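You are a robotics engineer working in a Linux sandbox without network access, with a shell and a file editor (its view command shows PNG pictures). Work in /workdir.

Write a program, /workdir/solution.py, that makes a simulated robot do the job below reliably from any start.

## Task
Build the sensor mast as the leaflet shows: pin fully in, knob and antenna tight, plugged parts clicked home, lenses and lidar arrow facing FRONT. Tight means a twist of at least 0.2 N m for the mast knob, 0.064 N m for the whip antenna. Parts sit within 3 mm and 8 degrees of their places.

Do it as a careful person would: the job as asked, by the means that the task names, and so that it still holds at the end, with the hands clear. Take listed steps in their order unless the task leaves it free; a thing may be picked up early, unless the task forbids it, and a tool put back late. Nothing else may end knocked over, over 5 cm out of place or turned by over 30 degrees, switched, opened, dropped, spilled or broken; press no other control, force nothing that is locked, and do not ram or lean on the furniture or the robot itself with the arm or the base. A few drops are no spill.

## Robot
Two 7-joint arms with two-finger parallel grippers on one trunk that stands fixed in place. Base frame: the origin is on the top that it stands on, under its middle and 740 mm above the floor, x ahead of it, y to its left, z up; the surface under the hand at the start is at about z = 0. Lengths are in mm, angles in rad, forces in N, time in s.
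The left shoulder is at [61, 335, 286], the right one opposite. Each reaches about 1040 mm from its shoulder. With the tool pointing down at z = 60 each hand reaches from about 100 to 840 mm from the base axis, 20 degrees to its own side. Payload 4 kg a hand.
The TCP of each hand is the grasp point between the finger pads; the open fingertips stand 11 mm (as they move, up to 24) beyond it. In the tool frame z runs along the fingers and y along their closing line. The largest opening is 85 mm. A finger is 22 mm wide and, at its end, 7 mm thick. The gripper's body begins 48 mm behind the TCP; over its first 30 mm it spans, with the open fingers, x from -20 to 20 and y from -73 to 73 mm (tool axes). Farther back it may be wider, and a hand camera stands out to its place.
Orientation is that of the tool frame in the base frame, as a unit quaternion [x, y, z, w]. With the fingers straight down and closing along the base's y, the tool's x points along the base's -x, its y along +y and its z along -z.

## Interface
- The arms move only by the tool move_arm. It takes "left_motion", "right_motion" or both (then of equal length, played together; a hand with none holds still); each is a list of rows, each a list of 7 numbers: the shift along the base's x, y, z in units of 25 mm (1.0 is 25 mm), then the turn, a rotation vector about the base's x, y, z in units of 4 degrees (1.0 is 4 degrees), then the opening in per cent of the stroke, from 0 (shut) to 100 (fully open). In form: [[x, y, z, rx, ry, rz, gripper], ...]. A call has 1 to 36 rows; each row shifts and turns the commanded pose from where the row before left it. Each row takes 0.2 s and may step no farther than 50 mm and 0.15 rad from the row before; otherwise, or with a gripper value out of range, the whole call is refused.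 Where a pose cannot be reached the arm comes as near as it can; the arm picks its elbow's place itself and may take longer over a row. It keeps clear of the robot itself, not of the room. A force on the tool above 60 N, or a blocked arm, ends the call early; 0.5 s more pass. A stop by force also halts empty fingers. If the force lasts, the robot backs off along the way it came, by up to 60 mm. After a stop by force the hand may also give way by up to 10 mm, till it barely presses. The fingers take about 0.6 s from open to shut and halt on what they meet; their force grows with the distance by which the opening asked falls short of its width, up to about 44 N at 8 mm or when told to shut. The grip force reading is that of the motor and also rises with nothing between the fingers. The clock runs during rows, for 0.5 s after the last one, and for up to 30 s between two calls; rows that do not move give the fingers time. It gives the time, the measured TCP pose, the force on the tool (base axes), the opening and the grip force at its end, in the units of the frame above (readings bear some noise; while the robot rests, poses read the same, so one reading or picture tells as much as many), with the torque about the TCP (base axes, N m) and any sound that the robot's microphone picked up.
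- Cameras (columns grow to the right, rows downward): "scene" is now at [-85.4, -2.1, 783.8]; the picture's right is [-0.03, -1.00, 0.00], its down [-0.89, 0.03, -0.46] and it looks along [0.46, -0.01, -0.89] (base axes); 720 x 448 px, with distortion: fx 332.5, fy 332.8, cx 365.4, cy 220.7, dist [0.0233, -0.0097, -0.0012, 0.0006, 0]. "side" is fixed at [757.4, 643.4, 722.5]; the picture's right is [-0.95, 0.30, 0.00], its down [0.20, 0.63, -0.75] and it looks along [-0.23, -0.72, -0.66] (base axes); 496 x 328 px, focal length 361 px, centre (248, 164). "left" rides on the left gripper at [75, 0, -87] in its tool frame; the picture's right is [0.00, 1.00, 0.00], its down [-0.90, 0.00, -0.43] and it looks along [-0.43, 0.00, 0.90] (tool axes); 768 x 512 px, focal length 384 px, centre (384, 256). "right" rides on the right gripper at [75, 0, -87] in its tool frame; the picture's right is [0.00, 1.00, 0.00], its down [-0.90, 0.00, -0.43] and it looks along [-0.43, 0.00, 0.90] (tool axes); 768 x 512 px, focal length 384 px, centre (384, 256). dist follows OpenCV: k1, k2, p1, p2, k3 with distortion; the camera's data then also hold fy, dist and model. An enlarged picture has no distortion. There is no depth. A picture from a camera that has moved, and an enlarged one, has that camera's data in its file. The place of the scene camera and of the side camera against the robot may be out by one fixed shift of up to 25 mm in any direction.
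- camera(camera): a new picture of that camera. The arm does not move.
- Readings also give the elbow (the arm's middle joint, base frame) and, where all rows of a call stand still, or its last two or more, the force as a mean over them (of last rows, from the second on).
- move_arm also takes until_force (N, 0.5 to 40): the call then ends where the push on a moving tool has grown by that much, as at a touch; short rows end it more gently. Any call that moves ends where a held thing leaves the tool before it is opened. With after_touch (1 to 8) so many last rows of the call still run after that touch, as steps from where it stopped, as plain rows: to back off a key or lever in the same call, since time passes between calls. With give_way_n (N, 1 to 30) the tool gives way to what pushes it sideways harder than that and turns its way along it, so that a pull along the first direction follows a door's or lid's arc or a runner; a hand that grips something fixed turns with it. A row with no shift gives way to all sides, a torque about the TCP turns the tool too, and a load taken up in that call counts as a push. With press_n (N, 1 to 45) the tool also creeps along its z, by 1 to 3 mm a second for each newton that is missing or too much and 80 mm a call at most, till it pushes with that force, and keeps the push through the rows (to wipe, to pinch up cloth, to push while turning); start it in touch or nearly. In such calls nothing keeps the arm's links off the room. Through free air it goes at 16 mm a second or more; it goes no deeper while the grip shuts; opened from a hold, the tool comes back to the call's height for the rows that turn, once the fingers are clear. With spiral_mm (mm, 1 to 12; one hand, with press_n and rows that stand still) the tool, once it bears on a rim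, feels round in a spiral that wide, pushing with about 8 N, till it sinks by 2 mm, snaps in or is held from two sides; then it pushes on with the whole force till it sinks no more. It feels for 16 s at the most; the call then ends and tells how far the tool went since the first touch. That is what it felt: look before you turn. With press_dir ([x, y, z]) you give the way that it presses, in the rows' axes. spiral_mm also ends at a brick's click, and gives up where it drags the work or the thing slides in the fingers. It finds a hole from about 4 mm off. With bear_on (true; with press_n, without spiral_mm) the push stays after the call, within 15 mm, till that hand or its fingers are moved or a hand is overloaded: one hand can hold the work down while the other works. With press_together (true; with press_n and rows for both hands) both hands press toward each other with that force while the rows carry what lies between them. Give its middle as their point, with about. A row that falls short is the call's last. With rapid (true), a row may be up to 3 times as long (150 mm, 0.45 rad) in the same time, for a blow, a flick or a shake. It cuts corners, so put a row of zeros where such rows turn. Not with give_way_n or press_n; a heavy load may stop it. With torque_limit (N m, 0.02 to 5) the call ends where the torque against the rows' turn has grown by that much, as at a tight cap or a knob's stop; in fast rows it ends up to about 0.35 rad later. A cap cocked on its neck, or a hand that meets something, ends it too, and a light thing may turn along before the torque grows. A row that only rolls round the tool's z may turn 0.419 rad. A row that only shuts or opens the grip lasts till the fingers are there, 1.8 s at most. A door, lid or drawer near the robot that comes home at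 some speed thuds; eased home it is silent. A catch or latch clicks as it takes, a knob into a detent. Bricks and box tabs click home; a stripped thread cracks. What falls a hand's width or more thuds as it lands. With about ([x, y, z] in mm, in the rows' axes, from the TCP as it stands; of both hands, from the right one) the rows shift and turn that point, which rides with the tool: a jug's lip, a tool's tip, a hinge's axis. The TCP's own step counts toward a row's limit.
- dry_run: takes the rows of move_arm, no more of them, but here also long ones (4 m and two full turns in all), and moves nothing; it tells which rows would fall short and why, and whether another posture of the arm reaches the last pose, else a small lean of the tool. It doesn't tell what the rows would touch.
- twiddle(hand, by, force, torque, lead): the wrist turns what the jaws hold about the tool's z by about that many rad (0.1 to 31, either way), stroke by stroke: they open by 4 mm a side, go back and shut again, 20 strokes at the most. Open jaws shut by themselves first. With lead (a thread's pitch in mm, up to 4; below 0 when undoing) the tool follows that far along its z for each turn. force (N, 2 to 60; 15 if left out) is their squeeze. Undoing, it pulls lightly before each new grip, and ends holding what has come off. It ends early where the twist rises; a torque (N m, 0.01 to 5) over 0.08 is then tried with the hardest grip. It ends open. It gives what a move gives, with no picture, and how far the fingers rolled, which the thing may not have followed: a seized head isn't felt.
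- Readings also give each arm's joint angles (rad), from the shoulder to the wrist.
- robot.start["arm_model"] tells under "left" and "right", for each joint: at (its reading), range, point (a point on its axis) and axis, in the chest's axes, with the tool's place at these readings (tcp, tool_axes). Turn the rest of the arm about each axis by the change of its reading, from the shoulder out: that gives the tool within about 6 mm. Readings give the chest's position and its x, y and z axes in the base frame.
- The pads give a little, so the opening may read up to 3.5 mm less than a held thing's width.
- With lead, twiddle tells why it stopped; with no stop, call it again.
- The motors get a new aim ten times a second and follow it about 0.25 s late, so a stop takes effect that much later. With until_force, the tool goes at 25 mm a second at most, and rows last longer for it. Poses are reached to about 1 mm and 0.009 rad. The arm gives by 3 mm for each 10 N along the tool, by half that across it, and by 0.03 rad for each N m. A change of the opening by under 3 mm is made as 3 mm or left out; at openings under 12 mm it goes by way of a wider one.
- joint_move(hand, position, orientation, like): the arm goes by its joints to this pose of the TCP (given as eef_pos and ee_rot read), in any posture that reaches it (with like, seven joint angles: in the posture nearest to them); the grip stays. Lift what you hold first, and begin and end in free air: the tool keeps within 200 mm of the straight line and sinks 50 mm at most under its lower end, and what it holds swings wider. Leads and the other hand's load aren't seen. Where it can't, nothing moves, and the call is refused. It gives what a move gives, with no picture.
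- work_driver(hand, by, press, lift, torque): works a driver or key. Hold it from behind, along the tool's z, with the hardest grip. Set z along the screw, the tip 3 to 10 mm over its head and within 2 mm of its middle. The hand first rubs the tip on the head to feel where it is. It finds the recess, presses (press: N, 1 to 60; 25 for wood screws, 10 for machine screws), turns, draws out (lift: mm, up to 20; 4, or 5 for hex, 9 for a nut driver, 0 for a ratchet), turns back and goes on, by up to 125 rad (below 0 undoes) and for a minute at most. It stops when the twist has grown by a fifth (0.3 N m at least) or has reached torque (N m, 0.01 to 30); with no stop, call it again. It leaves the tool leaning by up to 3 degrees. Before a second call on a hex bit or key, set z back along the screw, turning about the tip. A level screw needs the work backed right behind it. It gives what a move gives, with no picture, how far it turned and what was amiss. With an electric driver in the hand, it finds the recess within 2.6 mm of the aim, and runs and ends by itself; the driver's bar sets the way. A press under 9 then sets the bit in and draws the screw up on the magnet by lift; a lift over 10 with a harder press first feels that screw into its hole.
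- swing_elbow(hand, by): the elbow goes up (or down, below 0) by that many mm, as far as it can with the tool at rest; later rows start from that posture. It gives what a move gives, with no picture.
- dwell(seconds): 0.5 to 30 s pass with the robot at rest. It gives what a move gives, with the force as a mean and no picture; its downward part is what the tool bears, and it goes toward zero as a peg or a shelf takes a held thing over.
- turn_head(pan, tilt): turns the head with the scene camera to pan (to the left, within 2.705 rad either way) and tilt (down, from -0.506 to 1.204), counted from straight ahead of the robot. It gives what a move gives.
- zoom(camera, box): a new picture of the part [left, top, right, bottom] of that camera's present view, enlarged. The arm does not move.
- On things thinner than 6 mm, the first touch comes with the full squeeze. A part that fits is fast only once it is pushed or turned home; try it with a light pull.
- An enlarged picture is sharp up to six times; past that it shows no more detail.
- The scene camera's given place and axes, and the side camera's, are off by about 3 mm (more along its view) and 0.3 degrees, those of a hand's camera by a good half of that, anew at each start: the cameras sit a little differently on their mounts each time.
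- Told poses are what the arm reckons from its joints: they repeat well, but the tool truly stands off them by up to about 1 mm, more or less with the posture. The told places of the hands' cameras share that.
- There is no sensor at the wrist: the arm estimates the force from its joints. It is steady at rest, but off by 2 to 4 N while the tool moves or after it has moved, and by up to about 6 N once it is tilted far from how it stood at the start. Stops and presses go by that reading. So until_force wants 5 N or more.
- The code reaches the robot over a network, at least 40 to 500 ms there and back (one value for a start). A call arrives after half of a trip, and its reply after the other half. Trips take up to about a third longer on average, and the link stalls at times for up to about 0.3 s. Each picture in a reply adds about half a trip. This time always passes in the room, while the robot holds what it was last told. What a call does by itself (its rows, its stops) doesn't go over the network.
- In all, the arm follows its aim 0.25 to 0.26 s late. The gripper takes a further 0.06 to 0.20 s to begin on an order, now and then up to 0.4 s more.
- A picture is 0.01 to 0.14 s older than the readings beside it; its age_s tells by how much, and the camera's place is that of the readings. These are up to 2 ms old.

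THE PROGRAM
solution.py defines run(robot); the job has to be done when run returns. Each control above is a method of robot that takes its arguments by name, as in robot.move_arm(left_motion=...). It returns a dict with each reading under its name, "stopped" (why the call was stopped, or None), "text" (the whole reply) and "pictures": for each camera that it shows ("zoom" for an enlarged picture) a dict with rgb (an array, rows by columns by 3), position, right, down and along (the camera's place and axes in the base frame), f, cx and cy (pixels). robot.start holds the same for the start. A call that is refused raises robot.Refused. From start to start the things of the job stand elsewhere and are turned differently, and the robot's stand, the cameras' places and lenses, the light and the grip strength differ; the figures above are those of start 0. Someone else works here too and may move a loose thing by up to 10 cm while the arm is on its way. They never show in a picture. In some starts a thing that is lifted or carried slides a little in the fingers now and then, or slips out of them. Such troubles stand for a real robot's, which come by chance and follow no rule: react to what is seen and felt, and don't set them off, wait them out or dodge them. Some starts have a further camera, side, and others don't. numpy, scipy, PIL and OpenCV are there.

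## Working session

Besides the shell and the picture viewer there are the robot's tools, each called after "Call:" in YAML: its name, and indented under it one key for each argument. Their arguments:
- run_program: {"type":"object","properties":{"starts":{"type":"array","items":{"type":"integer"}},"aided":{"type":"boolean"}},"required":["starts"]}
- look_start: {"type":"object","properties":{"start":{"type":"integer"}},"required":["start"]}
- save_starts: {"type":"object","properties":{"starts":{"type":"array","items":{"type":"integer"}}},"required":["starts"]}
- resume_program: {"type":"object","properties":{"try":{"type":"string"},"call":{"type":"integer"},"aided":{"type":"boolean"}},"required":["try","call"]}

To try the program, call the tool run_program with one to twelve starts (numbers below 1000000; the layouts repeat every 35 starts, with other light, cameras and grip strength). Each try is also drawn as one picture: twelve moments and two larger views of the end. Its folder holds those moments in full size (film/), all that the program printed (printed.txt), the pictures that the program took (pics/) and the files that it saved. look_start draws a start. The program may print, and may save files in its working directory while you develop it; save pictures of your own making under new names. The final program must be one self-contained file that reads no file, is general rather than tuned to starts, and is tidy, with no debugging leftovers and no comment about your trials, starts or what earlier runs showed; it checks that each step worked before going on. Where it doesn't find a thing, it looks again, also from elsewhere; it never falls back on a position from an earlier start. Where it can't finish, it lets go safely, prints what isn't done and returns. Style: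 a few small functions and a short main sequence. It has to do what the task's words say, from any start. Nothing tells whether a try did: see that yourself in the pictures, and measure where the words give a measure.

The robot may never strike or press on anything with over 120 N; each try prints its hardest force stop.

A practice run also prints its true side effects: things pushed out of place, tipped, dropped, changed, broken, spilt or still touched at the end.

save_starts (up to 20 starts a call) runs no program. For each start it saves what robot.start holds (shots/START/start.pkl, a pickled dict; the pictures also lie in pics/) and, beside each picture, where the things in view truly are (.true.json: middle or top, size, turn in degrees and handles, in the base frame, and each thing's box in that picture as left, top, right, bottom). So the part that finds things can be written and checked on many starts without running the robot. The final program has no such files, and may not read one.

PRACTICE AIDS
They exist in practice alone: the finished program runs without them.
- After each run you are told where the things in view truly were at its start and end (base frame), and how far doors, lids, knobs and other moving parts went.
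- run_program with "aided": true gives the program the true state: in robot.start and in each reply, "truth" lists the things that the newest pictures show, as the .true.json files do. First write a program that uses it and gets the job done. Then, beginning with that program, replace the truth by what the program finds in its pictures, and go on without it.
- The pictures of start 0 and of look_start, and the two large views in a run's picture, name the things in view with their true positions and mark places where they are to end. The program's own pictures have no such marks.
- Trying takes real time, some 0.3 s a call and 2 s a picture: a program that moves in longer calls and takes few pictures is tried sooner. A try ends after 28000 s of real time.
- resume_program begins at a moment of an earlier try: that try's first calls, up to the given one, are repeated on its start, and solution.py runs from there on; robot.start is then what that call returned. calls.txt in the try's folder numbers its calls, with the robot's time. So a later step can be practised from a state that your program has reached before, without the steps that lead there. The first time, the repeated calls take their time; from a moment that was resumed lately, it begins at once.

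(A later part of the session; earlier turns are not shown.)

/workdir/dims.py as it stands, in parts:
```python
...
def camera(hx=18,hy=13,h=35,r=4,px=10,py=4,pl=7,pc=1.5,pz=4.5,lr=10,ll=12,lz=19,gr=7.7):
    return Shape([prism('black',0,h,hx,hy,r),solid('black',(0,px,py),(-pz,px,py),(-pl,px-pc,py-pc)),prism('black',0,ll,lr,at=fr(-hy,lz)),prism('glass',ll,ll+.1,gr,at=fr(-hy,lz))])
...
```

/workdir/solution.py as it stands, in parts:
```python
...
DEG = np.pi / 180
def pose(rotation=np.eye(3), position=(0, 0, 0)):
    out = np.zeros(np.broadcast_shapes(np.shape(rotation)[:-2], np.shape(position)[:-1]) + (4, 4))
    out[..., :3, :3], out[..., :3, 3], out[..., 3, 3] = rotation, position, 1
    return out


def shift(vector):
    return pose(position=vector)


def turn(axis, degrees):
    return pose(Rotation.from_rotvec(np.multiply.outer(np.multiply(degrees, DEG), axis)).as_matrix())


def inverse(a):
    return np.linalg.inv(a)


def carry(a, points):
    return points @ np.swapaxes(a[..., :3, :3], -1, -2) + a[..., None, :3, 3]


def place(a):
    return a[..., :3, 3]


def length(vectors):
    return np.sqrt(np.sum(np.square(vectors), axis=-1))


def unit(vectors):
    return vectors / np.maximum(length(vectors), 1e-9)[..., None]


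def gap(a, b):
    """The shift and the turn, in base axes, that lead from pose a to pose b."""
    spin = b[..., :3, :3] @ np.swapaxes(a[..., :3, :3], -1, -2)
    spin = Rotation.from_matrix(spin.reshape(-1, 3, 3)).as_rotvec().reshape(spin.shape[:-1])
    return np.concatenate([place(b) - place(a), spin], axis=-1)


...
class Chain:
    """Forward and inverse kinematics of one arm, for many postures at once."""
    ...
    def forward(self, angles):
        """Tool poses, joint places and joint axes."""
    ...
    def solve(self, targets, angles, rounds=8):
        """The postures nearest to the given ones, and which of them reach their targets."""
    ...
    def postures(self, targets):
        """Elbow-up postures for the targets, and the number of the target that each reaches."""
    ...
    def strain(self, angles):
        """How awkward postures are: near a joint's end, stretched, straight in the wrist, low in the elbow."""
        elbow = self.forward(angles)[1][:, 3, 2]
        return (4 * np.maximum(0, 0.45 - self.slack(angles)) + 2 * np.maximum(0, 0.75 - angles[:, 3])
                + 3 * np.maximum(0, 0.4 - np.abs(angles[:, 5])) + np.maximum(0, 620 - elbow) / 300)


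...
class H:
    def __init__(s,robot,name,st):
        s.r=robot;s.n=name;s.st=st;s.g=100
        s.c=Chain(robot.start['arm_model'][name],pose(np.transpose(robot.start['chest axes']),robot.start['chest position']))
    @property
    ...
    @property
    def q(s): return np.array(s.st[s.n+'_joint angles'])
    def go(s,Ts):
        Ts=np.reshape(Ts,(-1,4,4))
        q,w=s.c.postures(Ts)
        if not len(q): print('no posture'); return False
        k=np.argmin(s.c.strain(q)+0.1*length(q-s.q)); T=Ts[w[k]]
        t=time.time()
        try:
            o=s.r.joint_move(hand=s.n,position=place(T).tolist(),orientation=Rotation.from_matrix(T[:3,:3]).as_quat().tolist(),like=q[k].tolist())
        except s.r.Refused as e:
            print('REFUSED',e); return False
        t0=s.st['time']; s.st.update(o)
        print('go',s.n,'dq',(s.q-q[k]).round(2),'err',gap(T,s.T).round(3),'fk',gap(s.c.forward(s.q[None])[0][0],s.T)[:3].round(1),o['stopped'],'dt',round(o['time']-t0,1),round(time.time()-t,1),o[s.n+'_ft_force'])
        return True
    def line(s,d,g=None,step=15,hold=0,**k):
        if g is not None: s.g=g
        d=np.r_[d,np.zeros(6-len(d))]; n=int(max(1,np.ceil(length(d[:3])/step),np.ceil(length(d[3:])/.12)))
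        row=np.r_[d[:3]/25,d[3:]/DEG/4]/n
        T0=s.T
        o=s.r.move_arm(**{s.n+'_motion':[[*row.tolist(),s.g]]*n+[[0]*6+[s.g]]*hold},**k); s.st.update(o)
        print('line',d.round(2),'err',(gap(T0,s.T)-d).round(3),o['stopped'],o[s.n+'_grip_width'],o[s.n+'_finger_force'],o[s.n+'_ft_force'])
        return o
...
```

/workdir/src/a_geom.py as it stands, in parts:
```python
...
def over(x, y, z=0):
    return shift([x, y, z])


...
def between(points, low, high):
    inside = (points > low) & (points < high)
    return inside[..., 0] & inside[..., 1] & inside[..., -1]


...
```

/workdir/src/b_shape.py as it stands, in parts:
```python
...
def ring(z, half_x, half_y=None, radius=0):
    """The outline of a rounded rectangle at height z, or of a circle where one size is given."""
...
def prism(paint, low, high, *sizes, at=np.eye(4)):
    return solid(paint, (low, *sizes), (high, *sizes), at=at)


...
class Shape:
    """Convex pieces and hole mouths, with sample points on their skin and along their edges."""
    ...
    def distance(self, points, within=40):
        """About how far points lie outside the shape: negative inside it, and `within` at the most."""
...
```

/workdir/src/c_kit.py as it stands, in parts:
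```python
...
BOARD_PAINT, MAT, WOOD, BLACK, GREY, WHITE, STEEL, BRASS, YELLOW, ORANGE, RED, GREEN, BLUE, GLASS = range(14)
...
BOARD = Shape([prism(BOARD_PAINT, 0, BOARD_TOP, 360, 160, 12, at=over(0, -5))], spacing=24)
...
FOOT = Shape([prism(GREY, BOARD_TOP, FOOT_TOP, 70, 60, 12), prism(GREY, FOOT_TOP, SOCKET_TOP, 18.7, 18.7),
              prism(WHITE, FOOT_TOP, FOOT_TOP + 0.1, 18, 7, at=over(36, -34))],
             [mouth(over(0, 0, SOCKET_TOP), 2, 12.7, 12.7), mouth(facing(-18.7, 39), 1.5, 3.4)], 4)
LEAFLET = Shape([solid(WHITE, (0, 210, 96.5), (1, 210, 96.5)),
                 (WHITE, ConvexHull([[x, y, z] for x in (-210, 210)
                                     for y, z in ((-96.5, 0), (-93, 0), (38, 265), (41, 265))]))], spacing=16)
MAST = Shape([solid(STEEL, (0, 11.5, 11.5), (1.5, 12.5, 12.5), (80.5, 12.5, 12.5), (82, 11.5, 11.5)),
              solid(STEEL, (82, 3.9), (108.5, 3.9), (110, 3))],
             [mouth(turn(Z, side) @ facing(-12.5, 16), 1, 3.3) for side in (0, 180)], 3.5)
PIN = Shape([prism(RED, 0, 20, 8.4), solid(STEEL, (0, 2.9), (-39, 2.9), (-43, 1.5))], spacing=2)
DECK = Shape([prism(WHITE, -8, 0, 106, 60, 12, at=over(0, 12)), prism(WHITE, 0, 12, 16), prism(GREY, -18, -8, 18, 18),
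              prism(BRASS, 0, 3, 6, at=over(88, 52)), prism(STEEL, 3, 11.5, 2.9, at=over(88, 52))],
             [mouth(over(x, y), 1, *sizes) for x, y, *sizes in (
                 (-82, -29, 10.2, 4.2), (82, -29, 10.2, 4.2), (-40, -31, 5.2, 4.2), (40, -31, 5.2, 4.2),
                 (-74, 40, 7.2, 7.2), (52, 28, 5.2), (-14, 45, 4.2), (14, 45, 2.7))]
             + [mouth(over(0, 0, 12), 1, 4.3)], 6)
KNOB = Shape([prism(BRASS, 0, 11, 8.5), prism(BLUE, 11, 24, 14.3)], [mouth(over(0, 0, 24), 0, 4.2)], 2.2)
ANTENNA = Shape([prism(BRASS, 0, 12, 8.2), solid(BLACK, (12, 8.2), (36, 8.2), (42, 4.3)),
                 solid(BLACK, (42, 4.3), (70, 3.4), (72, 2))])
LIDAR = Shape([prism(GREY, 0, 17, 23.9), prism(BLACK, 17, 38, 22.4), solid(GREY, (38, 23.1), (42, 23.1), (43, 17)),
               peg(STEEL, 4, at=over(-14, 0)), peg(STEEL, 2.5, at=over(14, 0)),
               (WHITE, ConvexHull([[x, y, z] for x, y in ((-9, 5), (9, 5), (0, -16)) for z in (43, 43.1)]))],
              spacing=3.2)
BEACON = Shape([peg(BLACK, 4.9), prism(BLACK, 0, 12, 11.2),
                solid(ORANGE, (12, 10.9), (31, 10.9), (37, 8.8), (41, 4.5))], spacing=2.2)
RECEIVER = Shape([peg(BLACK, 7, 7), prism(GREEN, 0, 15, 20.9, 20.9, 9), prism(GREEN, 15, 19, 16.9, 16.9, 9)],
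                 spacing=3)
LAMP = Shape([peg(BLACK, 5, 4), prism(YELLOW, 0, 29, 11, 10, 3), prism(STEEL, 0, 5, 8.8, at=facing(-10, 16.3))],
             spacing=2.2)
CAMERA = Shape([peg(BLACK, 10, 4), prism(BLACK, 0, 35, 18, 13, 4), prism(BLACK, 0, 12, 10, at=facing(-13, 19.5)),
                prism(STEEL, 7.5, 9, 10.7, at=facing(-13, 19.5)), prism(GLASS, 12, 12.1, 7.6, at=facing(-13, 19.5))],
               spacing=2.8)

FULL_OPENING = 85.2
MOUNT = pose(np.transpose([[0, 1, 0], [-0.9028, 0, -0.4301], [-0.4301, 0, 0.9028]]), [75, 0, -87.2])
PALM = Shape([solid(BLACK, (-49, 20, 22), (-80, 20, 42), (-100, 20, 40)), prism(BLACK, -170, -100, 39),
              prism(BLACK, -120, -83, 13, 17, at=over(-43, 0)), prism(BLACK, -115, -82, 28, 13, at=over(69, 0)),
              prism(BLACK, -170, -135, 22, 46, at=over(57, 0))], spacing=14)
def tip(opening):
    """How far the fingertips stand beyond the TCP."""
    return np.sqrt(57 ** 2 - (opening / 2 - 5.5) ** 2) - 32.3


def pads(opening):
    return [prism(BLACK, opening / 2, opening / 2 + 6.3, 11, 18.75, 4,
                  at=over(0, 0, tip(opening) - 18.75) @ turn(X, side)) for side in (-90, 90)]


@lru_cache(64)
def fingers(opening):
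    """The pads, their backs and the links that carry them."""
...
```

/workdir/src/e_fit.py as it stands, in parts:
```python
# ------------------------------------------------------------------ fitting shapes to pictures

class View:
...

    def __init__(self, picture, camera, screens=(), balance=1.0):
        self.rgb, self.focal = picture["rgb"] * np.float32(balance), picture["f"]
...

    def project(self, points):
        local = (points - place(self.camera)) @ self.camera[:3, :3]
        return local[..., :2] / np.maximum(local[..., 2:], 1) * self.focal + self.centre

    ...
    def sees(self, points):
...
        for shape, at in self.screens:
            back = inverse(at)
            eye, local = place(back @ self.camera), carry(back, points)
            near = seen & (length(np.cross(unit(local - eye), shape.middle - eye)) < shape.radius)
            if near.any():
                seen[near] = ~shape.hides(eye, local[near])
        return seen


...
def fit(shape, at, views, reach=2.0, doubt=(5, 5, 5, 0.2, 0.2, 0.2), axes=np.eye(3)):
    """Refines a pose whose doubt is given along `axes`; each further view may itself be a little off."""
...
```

```bash
cd /workdir; python3 - <<'E'
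s=open('src/c_kit.py').read()
a=s.index('def pads'); b=s.index('@lru_cache')
s=s[:a]+'''def pads(opening):
    outline = [*ring(0, 10.85, 18.65, 5)[:10, :2], (-10.85, -18.65), (10.85, -18.65)]
    return [(BLACK, ConvexHull([[x, side * (opening / 2 + y), z + tip(opening) - 18.6] for x, z in outline
                                for y in layer])) for side in (-1, 1) for layer in ((0, 1.4), (1.4, 6.5))]


'''+s[b:]
s=s.replace('''FULL_OPENING = 85.2''','''
@dataclass(eq=False)
class Kind:
    """A kind of part: how it is spotted, gripped and set down."""
    name: str
    shape: Shape
    marks: tuple  # the paints by which it is spotted
    blot: float  # the radius of the patch that they show
    twins: int  # how many turns about its z look the same and fit the same
    pinches: list  # middle, closing line and width of each place where it can be held
    stands: bool = True  # whether it can be left upright on the bare board
    homes: tuple = ()  # its rests on the board

    @cached_property
    def heart(self):
        return self.shape.skin[np.isin(self.shape.paints, self.marks)].mean(0)

    @cached_property
    def turns(self):
        return turn(Z, np.arange(self.twins) * 360 / self.twins)


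def all_round(z, width):
    return [(z * Z, spin[:3, 0], width) for spin in turn(Z, np.arange(0, 180, 15))]


ROUND = 24
KINDS = {kind.name: kind for kind in (
    Kind("deck", DECK, (WHITE,), 58, 1, all_round(6, 32)),
    Kind("pin", PIN, (RED,), 9, ROUND, [(12 * Z, X, 17)], False),
    Kind("knob", KNOB, (BLUE,), 13, ROUND, [(17 * Z, X, 29)]),
    Kind("beacon", BEACON, (ORANGE,), 12, ROUND, [(20 * Z, X, 22)], False, ((190, -15),)),
    Kind("receiver", RECEIVER, (GREEN,), 20, 4, [(8 * Z, X, 42)]),
    Kind("lamp", LAMP, (YELLOW,), 12, 1, [(16 * Z, X, 22), (16 * Z - 2.5 * Y, Y, 25), (11 * Z, Z, 36)], False,
         ((-225, -100), (225, -100))),
    Kind("lidar", LIDAR, (GREY, BLACK), 24, 1, all_round(29, 46.5)),
    Kind("camera", CAMERA, (BLACK,), 17, 1, [(19 * Z, X, 36), (19.5 * Z - 5.7 * Y, Y, 38.5), (14 * Z, Z, 42)]),
    Kind("antenna", ANTENNA, (BLACK,), 8, ROUND, [(25 * Z, X, 16.5)]),
    Kind("mast", MAST, (STEEL,), 12, 2, [(68 * Z, X, 25), (68 * Z, Y, 25)]))}

FULL_OPENING = 85.2
TRUNK = Shape([prism(GREY, 0, 345, 55, at=over(60, y)) for y in (-330, 330)]
              + [prism(GREY, 0, 850, 75, 55, at=over(-75, 0))], spacing=80)''')
open('src/c_kit.py','w').write(s)
s=open('src/e_fit.py').read()
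a=s.index('class View'); b=s.index('    def project')
s=s[:a]+'''# Each paint as normal spreads of log(red / green), log(green / blue) and log(green): means, then widths.
PAINTS = {
    BOARD_PAINT: [(0.21, 0.31, 4.9, 0.045, 0.055, 0.25), (0.24, 0.35, 4.2, 0.06, 0.07, 0.45)],
    MAT: [(-0.25, 0.28, 5.0, 0.06, 0.06, 0.25), (-0.27, 0.33, 4.3, 0.07, 0.08, 0.45)],
    WOOD: [(0.24, 0.42, 5.1, 0.06, 0.08, 0.3)],
    BLACK: [(0.06, 0.08, 3.9, 0.07, 0.07, 0.4)],
    GREY: [(0.04, 0.06, 4.6, 0.05, 0.07, 0.4)],
    WHITE: [(0.03, 0.09, 5.35, 0.04, 0.06, 0.2)],
    STEEL: [(0.06, 0.12, 5.1, 0.06, 0.08, 0.35)],
    BRASS: [(0.38, 0.95, 4.5, 0.12, 0.3, 0.45)],
    YELLOW: [(0.28, 1.5, 4.9, 0.1, 0.45, 0.45), (0.04, 0.6, 5.55, 0.06, 0.45, 0.08)],
    ORANGE: [(0.68, 1.2, 4.8, 0.14, 0.35, 0.4)],
    RED: [(1.25, 0.1, 4.1, 0.3, 0.12, 0.45)],
    GREEN: [(-0.7, 0.62, 4.7, 0.2, 0.15, 0.45)],
    BLUE: [(-0.42, -0.42, 4.5, 0.13, 0.15, 0.5)],
    GLASS: [(-0.3, -0.55, 4.0, 0.13, 0.15, 0.4)]}


class View:
    """A picture, the pose of its camera and the things (shape, pose) that may stand in its way."""

    def __init__(self, picture, camera, screens=()):
        self.rgb, self.focal = picture["rgb"], picture["f"]
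        self.centre = np.array([picture["cx"], picture["cy"]]) - 0.5
        self.camera, self.screens = camera, list(screens)
        self.logs = cv2.GaussianBlur(np.log(self.rgb + np.float32(12)), (0, 0), 1.1)

    @cached_property
    def slopes(self):
        across, down = (cv2.Sobel(self.logs, -1, *order) / 8 for order in ((1, 0), (0, 1)))
        return np.dstack([(across * across).sum(2), (across * down).sum(2), (down * down).sum(2)])

    @cached_property
    def likeness(self):
        """For each paint and every second pixel: from -1 (looks like the table) to 1 (looks like that paint)."""
        red, green, blue = np.moveaxis(self.logs[::2, ::2], 2, 0)
        colour = np.stack([red - green, green - blue, green])
        chance = np.array([np.mean([np.exp(-0.5 * np.square((colour - spread[:3]) / spread[3:]).sum(0))
                                    / spread[3:].prod() for spread in np.float32(PAINTS[paint])[..., None, None]], 0)
                           for paint in sorted(PAINTS)])
        rest = np.tensordot([0.5, 0.35, 0.15], chance[:3], 1) + 0.01 * chance[3:].max(0) + 0.02
        return np.float32(np.clip(np.log(chance / rest + 1e-9) / 3, -1, 1))

    def looks_like(self, paints, points):
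        column, row = np.moveaxis((self.project(points) / 2 + 0.5).astype(int), -1, 0)
        _, rows, columns = self.likeness.shape
        return self.likeness[paints, np.clip(row, 0, rows - 1), np.clip(column, 0, columns - 1)]

'''+s[b:]
s=s.replace('''        pixels = self.project(points)
        seen = np.all((pixels > 3) & (pixels < np.array(self.rgb.shape[1::-1]) - 4), axis=1)
''','''        seen = between(self.project(points), 3, np.array(self.rgb.shape[1::-1]) - 4)
''')
open('src/e_fit.py','w').write(s)
E
cat > src/g_hand.py <<'E'
# ------------------------------------------------------------------ the robot's hands

class Trouble(Exception):
    """A step did not go as planned."""


def clearance(obstacles, points, within=30):
    """How far points (any array of them) lie from the table and the obstacles."""
    flat = points.reshape(-1, 3)
    out, low, high = np.minimum(flat[:, 2], within), flat.min(0), flat.max(0)
    for shape, at in obstacles:
        middle = carry(at, shape.middle[None])
        if length(middle - np.clip(middle, low, high))[0] < shape.radius + within:
            out = np.minimum(out, shape.distance(carry(inverse(at), flat), within))
    return out.reshape(points.shape[:-1])


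@lru_cache(64)
def gripper_points(opening):
    """Points on the gripper, and the extra room that each of them wants."""
    y, z = opening / 2, tip(opening)
    ends = [(x, side * (y + out), z - back - abs(x) ** 4 / 9000) for x in np.linspace(-10.5, 10.5, 5)
            for side in (-1, 1) for out in (0, 6.5) for back in (0, 6, 14, 24)]
    points = np.vstack([ends, fingers(opening).corners[-64:], fingers(opening).skin[::2], PALM.skin[::2],
                        PALM.corners[::2]])
    return points, np.clip((z - 20 - points[:, 2]) / 8, 0, 8)


class Hand:
    """One arm with its gripper and camera."""

    def __init__(self, robot, name, readings):
        self.robot, self.name, self.readings = robot, name, readings
        chest = pose(np.transpose(readings["chest axes"]), readings["chest position"])
        self.chain = Chain(readings["arm_model"][name], chest)
        self.shoulder = self.chain.points[1]
        self.mount = MOUNT
        self.opening = FULL_OPENING
        self.load = None  # the kind of part that it holds, and the part's pose in the tool

    def read(self, what):
        return np.array(self.readings[f"{self.name}_{what}"], float)

    @property
    def tool(self):
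        return pose(Rotation.from_quat(self.read("ee_rot")).as_matrix(), self.read("eef_pos"))

    @property
    def angles(self):
        return self.read("joint angles")

    @property
    def width(self):
        return float(self.read("grip_width"))

    def body(self, angles=None):
        """The arm and gripper as obstacles."""
        tool, joints, _ = (a[0] for a in self.chain.forward(np.array([self.angles if angles is None else angles])))
        ball = 58 * unit(np.array([way for way in itertools.product((-1, 0, 1), repeat=3) if any(way)], float))
        links = [(WHITE, ConvexHull(np.vstack([joints[a] + ball, joints[b] + ball])))
                 for a, b in ((1, 3), (3, 5), (5, 6))]
        return [(Shape(links, spacing=150), np.eye(4)), (PALM, tool), (fingers(round(self.width)), tool)]

    def arm_room(self, obstacles, angles):
        joints = self.chain.forward(angles)[1]
        spine = np.concatenate([np.linspace(joints[:, a], joints[:, b], count, axis=1)
                                for a, b, count in ((2, 3, 5), (3, 5, 8), (5, 6, 5))], axis=1)
        return (clearance(obstacles, spine, 90) - np.r_[[56] * 14, 50, 44, 40, 40]).min(1)

    def room(self, obstacles, angles):
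        """How near the arm, its gripper and its load come to anything in each posture."""
        points, extra = gripper_points(round(self.width))
        if self.load:
            kind, held = self.load
            skin = carry(held, kind.shape.skin[::len(kind.shape.skin) // 100])
            points, extra = np.vstack([points, skin]), np.r_[extra, np.zeros(len(skin))]
        hand_room = (clearance(obstacles, carry(self.chain.forward(angles)[0], points)) - extra).min(1)
        return np.minimum(hand_room, self.arm_room(obstacles, angles))

    def call(self, control, **arguments):
        reply = getattr(self.robot, control)(**arguments)
        self.readings.update(reply)
        if self.load and ("left the tool" in (reply["stopped"] or "") or self.width < 5):
            name, self.load = self.load[0].name, None
            raise Trouble(f"the {name} slipped out of the fingers")
        return reply

    def glide(self, step, stride=25, rest=0, **options):
        """Shifts (and turns) the tool straight by `step`, `stride` mm a row, then stands for `rest` rows."""
        step = np.r_[step, 0, 0, 0][:6]
        count = min(36 - rest, int(np.ceil(max(length(step[:3]) / stride, length(step[3:]) / 0.12, 1))))
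        percent = float(np.clip(100 * self.opening / FULL_OPENING, 0, 100))
        row = (step / count / np.repeat([25, 4 * DEG], 3)).tolist()
        rows = [row + [percent]] * count + [[0] * 6 + [percent]] * rest
        return self.call("move_arm", **{f"{self.name}_motion": rows}, **options)

    def grip(self, opening):
        self.opening = opening
        return self.glide(np.zeros(3))

    def swing(self, angles):
        """Goes to a posture by the joints; a refused move is made in halves, a short one as a glide."""
        tool = self.chain.forward(angles[None])[0][0]
        try:
            reply = self.call("joint_move", hand=self.name, position=place(tool).tolist(), like=angles.tolist(),
                              orientation=Rotation.from_matrix(tool[:3, :3]).as_quat().tolist())
        except self.robot.Refused:
            if np.abs(angles - self.angles).max() > 0.4 and length(gap(self.tool, tool) / [40, 40, 40, .2, .2, .2]) > 1:
                self.swing((self.angles + angles) / 2)
                return self.swing(angles)
            reply = self.glide(gap(self.tool, tool))
        if reply["stopped"]:
            raise Trouble(reply["stopped"])

    def look(self, screens=(), point=None, size=None):
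        """A view from the hand's camera: all of it, or `size` mm around a point."""
        if point is None:
            picture = self.robot.camera(camera=self.name)["pictures"][self.name]
        else:
            whole = self.robot.start["pictures"][self.name]
            frame = np.array(whole["rgb"].shape[1::-1], float)
            *across, depth = place(inverse(self.tool @ self.mount) @ shift(point))
            half = frame / 2 * np.clip(size * whole["f"] / depth / frame[1], 1 / 6, 0.98)
            middle = np.array(across) * whole["f"] / depth + [whole["cx"], whole["cy"]]
            middle = np.clip(middle, half + 1, frame - half - 1)
            box = np.r_[middle - half, middle + half].tolist()
            picture = self.robot.zoom(camera=self.name, box=box)["pictures"]["zoom"]
        axes = Rotation.from_matrix(np.transpose([picture[axis] for axis in ("right", "down", "along")])).as_matrix()
        tool = pose(axes @ MOUNT[:3, :3].T, self.read("eef_pos"))
        return View(picture, tool @ self.mount, [(fingers(round(self.width)), tool), *screens])

    def calibrate(self, views):
        """Finds where the camera truly sits on the gripper, from how it sees the open pads."""
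        shape = Shape(pads(self.width))
        own = [View({"rgb": view.rgb, "f": view.focal, "cx": view.centre[0] + 0.5, "cy": view.centre[1] + 0.5}, MOUNT)
               for view in views]
        fits = [fit(shape, guess, own, 1.5, (3, 3, 3, 1e-4, 1e-4, 1e-4))
                for guess in shift(2.5 * np.vstack([0 * X, np.eye(3), -np.eye(3)]))]
        mount = inverse(max(fits, key=lambda found: found[1])[0]) @ MOUNT
        for view in views:
            view.camera = view.camera @ inverse(self.mount) @ mount
        self.mount = mount


def dense(postures):
    return np.vstack([np.linspace(a, b, int(np.abs((b - a) * [3, 3, 2, 2, 1, 1, 0.5]).max() / 0.07) + 2)
                      for a, b in zip(postures, postures[1:])])


def ways(hand, goal):
    """Lists of postures that lead to the goal, the lowest first; a load is kept over the straight line."""
    start = hand.angles
    here, there = place(hand.chain.forward(np.array([start, goal]))[0])
    if not hand.load:
        yield np.array([start, goal])
    legs = int(max(length(there - here) / 260, np.abs(goal - start)[:6].max() / 1.0)) + 1
    for lift in (0, 40, 90, 160, 260):
        for ends in ((), (0,), (1,), (0, 1)):
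            share = np.sort(np.r_[np.arange(1, legs + (legs == 1 and lift > 0)) / max(legs, 2), ends])[:, None]
            middle = start + share * (goal - start)
            if len(share):
                tools = hand.chain.forward(middle)[0]
                tools[:, :3, 3] = here + share * (there - here)
                tools[:, 2, 3] = max(here[2], there[2]) + lift
                middle = np.clip(hand.chain.solve(tools, middle)[0], hand.chain.low + 0.1, hand.chain.high - 0.1)
            yield np.vstack([start, middle, goal])


def route(hand, goal, obstacles):
    wanted = min(14, *(hand.room(obstacles, np.array([hand.angles, goal])) - 2))
    return next((way[1:] for way in ways(hand, goal) if hand.room(obstacles, dense(way)).min() > wanted), None)


def travel(hand, goal, obstacles):
    way = route(hand, goal, obstacles)
    if way is None:
        raise Trouble(f"no free way for the {hand.name} arm")
    for angles in way:
        if np.abs(angles - hand.angles).max() > 0.015:
            hand.swing(angles)


def viewpoints(hand, point, distance, sights, obstacles):
    """Free postures, the handiest first, from which the camera sees the point along one of the sights."""
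    sights = np.array([sight for sight in sights
                       if clearance(obstacles, point - np.outer(np.arange(70, distance, 15), sight)).min() > 18])
    if not len(sights):
        return
    upright = [Rotation.align_vectors([sight], [[-0.42, 0, 0.91]])[0].as_matrix() for sight in sights]
    spins = np.array([turn(sight, np.arange(0, 360, 30))[:, :3, :3] @ base for sight, base in zip(sights, upright)])
    tools = pose(spins, point - distance * sights[:, None] - spins @ place(hand.mount)).reshape(-1, 4, 4)
    angles, _ = hand.chain.postures(tools)
    if len(angles):
        angles = angles[np.argsort(hand.chain.strain(angles) + 0.7 * np.abs(angles - hand.angles).max(1))]
        for batch in np.array_split(angles, len(angles) // 40 + 1):
            yield from batch[hand.room(obstacles, batch) > 20]


def cone(*tilts):
    """Lines of sight that lean from straight down by the given angles, all round."""
    return np.array([(turn(Z, heading) @ turn(Y, tilt))[:3, :3] @ -Z
                     for tilt in tilts for heading in range(0, 360, 45 if tilt else 360)])


E
cat > dev_collect.py <<'E'
import pickle,time
def run(robot):
    rd=dict(robot.start); L,R=Hand(robot,'left',rd),Hand(robot,'right',rd); other={L:R,R:L}
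    truth=list(robot.start['truth']); out=[]
    def snap(h,tag,*a):
        v=h.look((),*a); out.append((tag,h.name,dict(rgb=v.rgb,f=v.focal,cx=v.centre[0]+.5,cy=v.centre[1]+.5),v,h.angles,other[h].angles)); return v
    def go(h,p,d,s,obs):
        obs=obs+other[h].body()
        for q in itertools.islice(viewpoints(h,np.array(p,float),d,s,obs),4):
            try: travel(h,q,obs); return True
            except Trouble as e: print(e)
        print('no view',p)
    get=lambda n:[t for t in truth if t['name']==n][0]
    kit=over(*get('mast foot')['centre'][:2])@turn(Z,get('mast foot')['yaw']); leaf=over(*get('mast leaflet')['centre'][:2])@turn(Z,get('mast leaflet')['yaw'])
    slab=[(Shape([prism(0,0,280,1500,1500)],spacing=900),np.eye(4)),(TRUNK,np.eye(4))]
    for h in(L,R): h.glide([0,0,400-h.tool[2,3]],40)
    for h,y in((R,-260),(L,230)):
        go(h,[500,y,0],540,cone(0,15),slab); h.calibrate([snap(h,'over')]); print(place(h.mount))
    def park(h):
        sg=np.sign(h.shoulder[1]); q,_=h.chain.postures(np.array([over(380,sg*570,430)@turn(Z,y)@turn(Y,180) for y in range(0,360,30)]))
        travel(h,q[np.argmin(h.chain.strain(q)+.3*np.abs(q-h.angles).max(1))],obs+other[h].body())
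    obs=[(TRUNK,np.eye(4)),(LEAFLET,leaf),(BOARD,kit),(FOOT,kit),(MAST,kit@over(-135,-100,11)),(ANTENNA,kit@over(290,-10,11))]
    near=lambda p:min((L,R),key=lambda h:abs(length((p-h.shoulder)[:2])-430))
    for h in(L,R):
        park(other[h])
        for x,y in((330,-20),(120,40),(-120,40),(-330,-20)):
            p=place(kit@over(x,y))
            if near(p) is h and go(h,p,520,cone(0,15),slab): snap(h,'survey')
        p=place(kit@over(0,230,100))
        if near(place(kit)) is h and go(h,p,520,[kit[:3,:3]@unit(np.array([x,.55,-1])) for x in(-.3,0,.3)],slab): snap(h,'leaf')
        for i,t in enumerate(truth):
            if t['name'] in('duster','mast leaflet','mast kit board'): continue
            p=np.array(t['centre'])
            if near(p) is not h: continue
            s=cone(22,32)
            for k in range(2):
                if go(h,p,330 if 'deck' in t['name'] else 260,s,obs):
                    v=snap(h,i,p,max(t['size'])+55); d=unit(p-place(v.camera)); s=s[s@d<np.cos(30*DEG)]
    pickle.dump((truth,[(a,b,c,v.camera,v.screens[0][1],q,q2) for a,b,c,v,q,q2 in out]),open('views.pkl','wb'))
    print(time.process_time())
E
cat src/*.py dev_collect.py > solution.py; python3 -c "
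exec(open('solution.py').read())
print(len(gripper_points(30)[0]), [ (k,len(v.shape.skin),len(v.shape.edges)) for k,v in KINDS.items()])
import pickle
d=pickle.load(open('shots/6/start.pkl','rb'))
h=Hand(None,'left',d); r=Hand(None,'right',d); t=time.time(); obs=r.body()+[(TRUNK,np.eye(4))]
q=next(viewpoints(h,np.array([300,300,0.]),260,cone(22,32),obs)); print(q,time.time()-t); print(route(h,q,obs),time.time()-t)
"
```

```text
487 [('deck', 1624, 1271), ('pin', 560, 1669), ('knob', 625, 820), ('beacon', 712, 1509), ('receiver', 711, 741), ('lamp', 753, 998), ('lidar', 980, 1701), ('camera', 914, 1265), ('antenna', 489, 1648), ('mast', 813, 918)]
[ 0.43057676  0.4722199   0.74270638  2.04325259 -0.34320129  1.13907776
 -1.9095408 ] 0.08675408363342285
[[ 0.43057676  0.4722199   0.74270638  2.04325259 -0.34320129  1.13907776
  -1.9095408 ]] 0.08994460105895996
```

```bash
cd /workdir && ls && wc -l src/*.py dev_collect.py
```

```text
base.py
chk.py
dev_basic.py
dev_collect.py
dims.py
lib.py
mont.py
mz.py
pics
rect.py
runs
shots
solution.py
src
start0
summ.py
t.py
v
Gripper (tool frame, w=opening): tip z=11+sqrt(57^2-(w/2-5.5)^2)-43.4; pad y w/2..+6.5, z tip-37.5..tip, x+-11; backing to w/2+13.5 from tip-6.5, x+-8; knuckle z tip-38..-56 y to w/2+32 x+-13.5;
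 coupler (w/2+25,tip-50)->(w85:63,-88; w51:62,-77; w0:56,-64) r7; inner link x+-19.5 z-35..-83; palm z=-49; base r38 z-100..-150; box x-55..-30 z-83..-120 y+-17; cam x65..97 z-82..-113 y+-12; module x..78 z-135..-170 y+-46
Rests (kit frame, rails 30x9 z11..21): (+-310,-100),(+-225,-100) dy9.6; beacon (190,-15) 10.5; receiver (290,85) 12.6; lidar (175,80) 46 long 10.7; pin (120,-75) 32x8 to z29,(120,-116) 30x8 to 19; mast stand 44x44 (-135,-100); knob home (-135,-35); antenna (290,-10); deck centre (-238,78); board centre (0,-5) 720x320; table front edge ~25mm beyond board
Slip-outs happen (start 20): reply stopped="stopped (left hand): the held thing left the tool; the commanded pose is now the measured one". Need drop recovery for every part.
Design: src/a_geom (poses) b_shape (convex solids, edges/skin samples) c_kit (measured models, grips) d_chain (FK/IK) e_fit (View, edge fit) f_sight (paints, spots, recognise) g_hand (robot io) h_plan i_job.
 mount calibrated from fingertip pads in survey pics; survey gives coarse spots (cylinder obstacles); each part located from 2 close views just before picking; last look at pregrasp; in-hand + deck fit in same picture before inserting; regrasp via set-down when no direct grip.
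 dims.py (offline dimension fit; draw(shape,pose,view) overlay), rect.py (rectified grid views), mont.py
   72 src/a_geom.py
  118 src/b_shape.py
  131 src/c_kit.py
   67 src/d_chain.py
  121 src/e_fit.py
  204 src/g_hand.py
   40 dev_collect.py
  753 total
```

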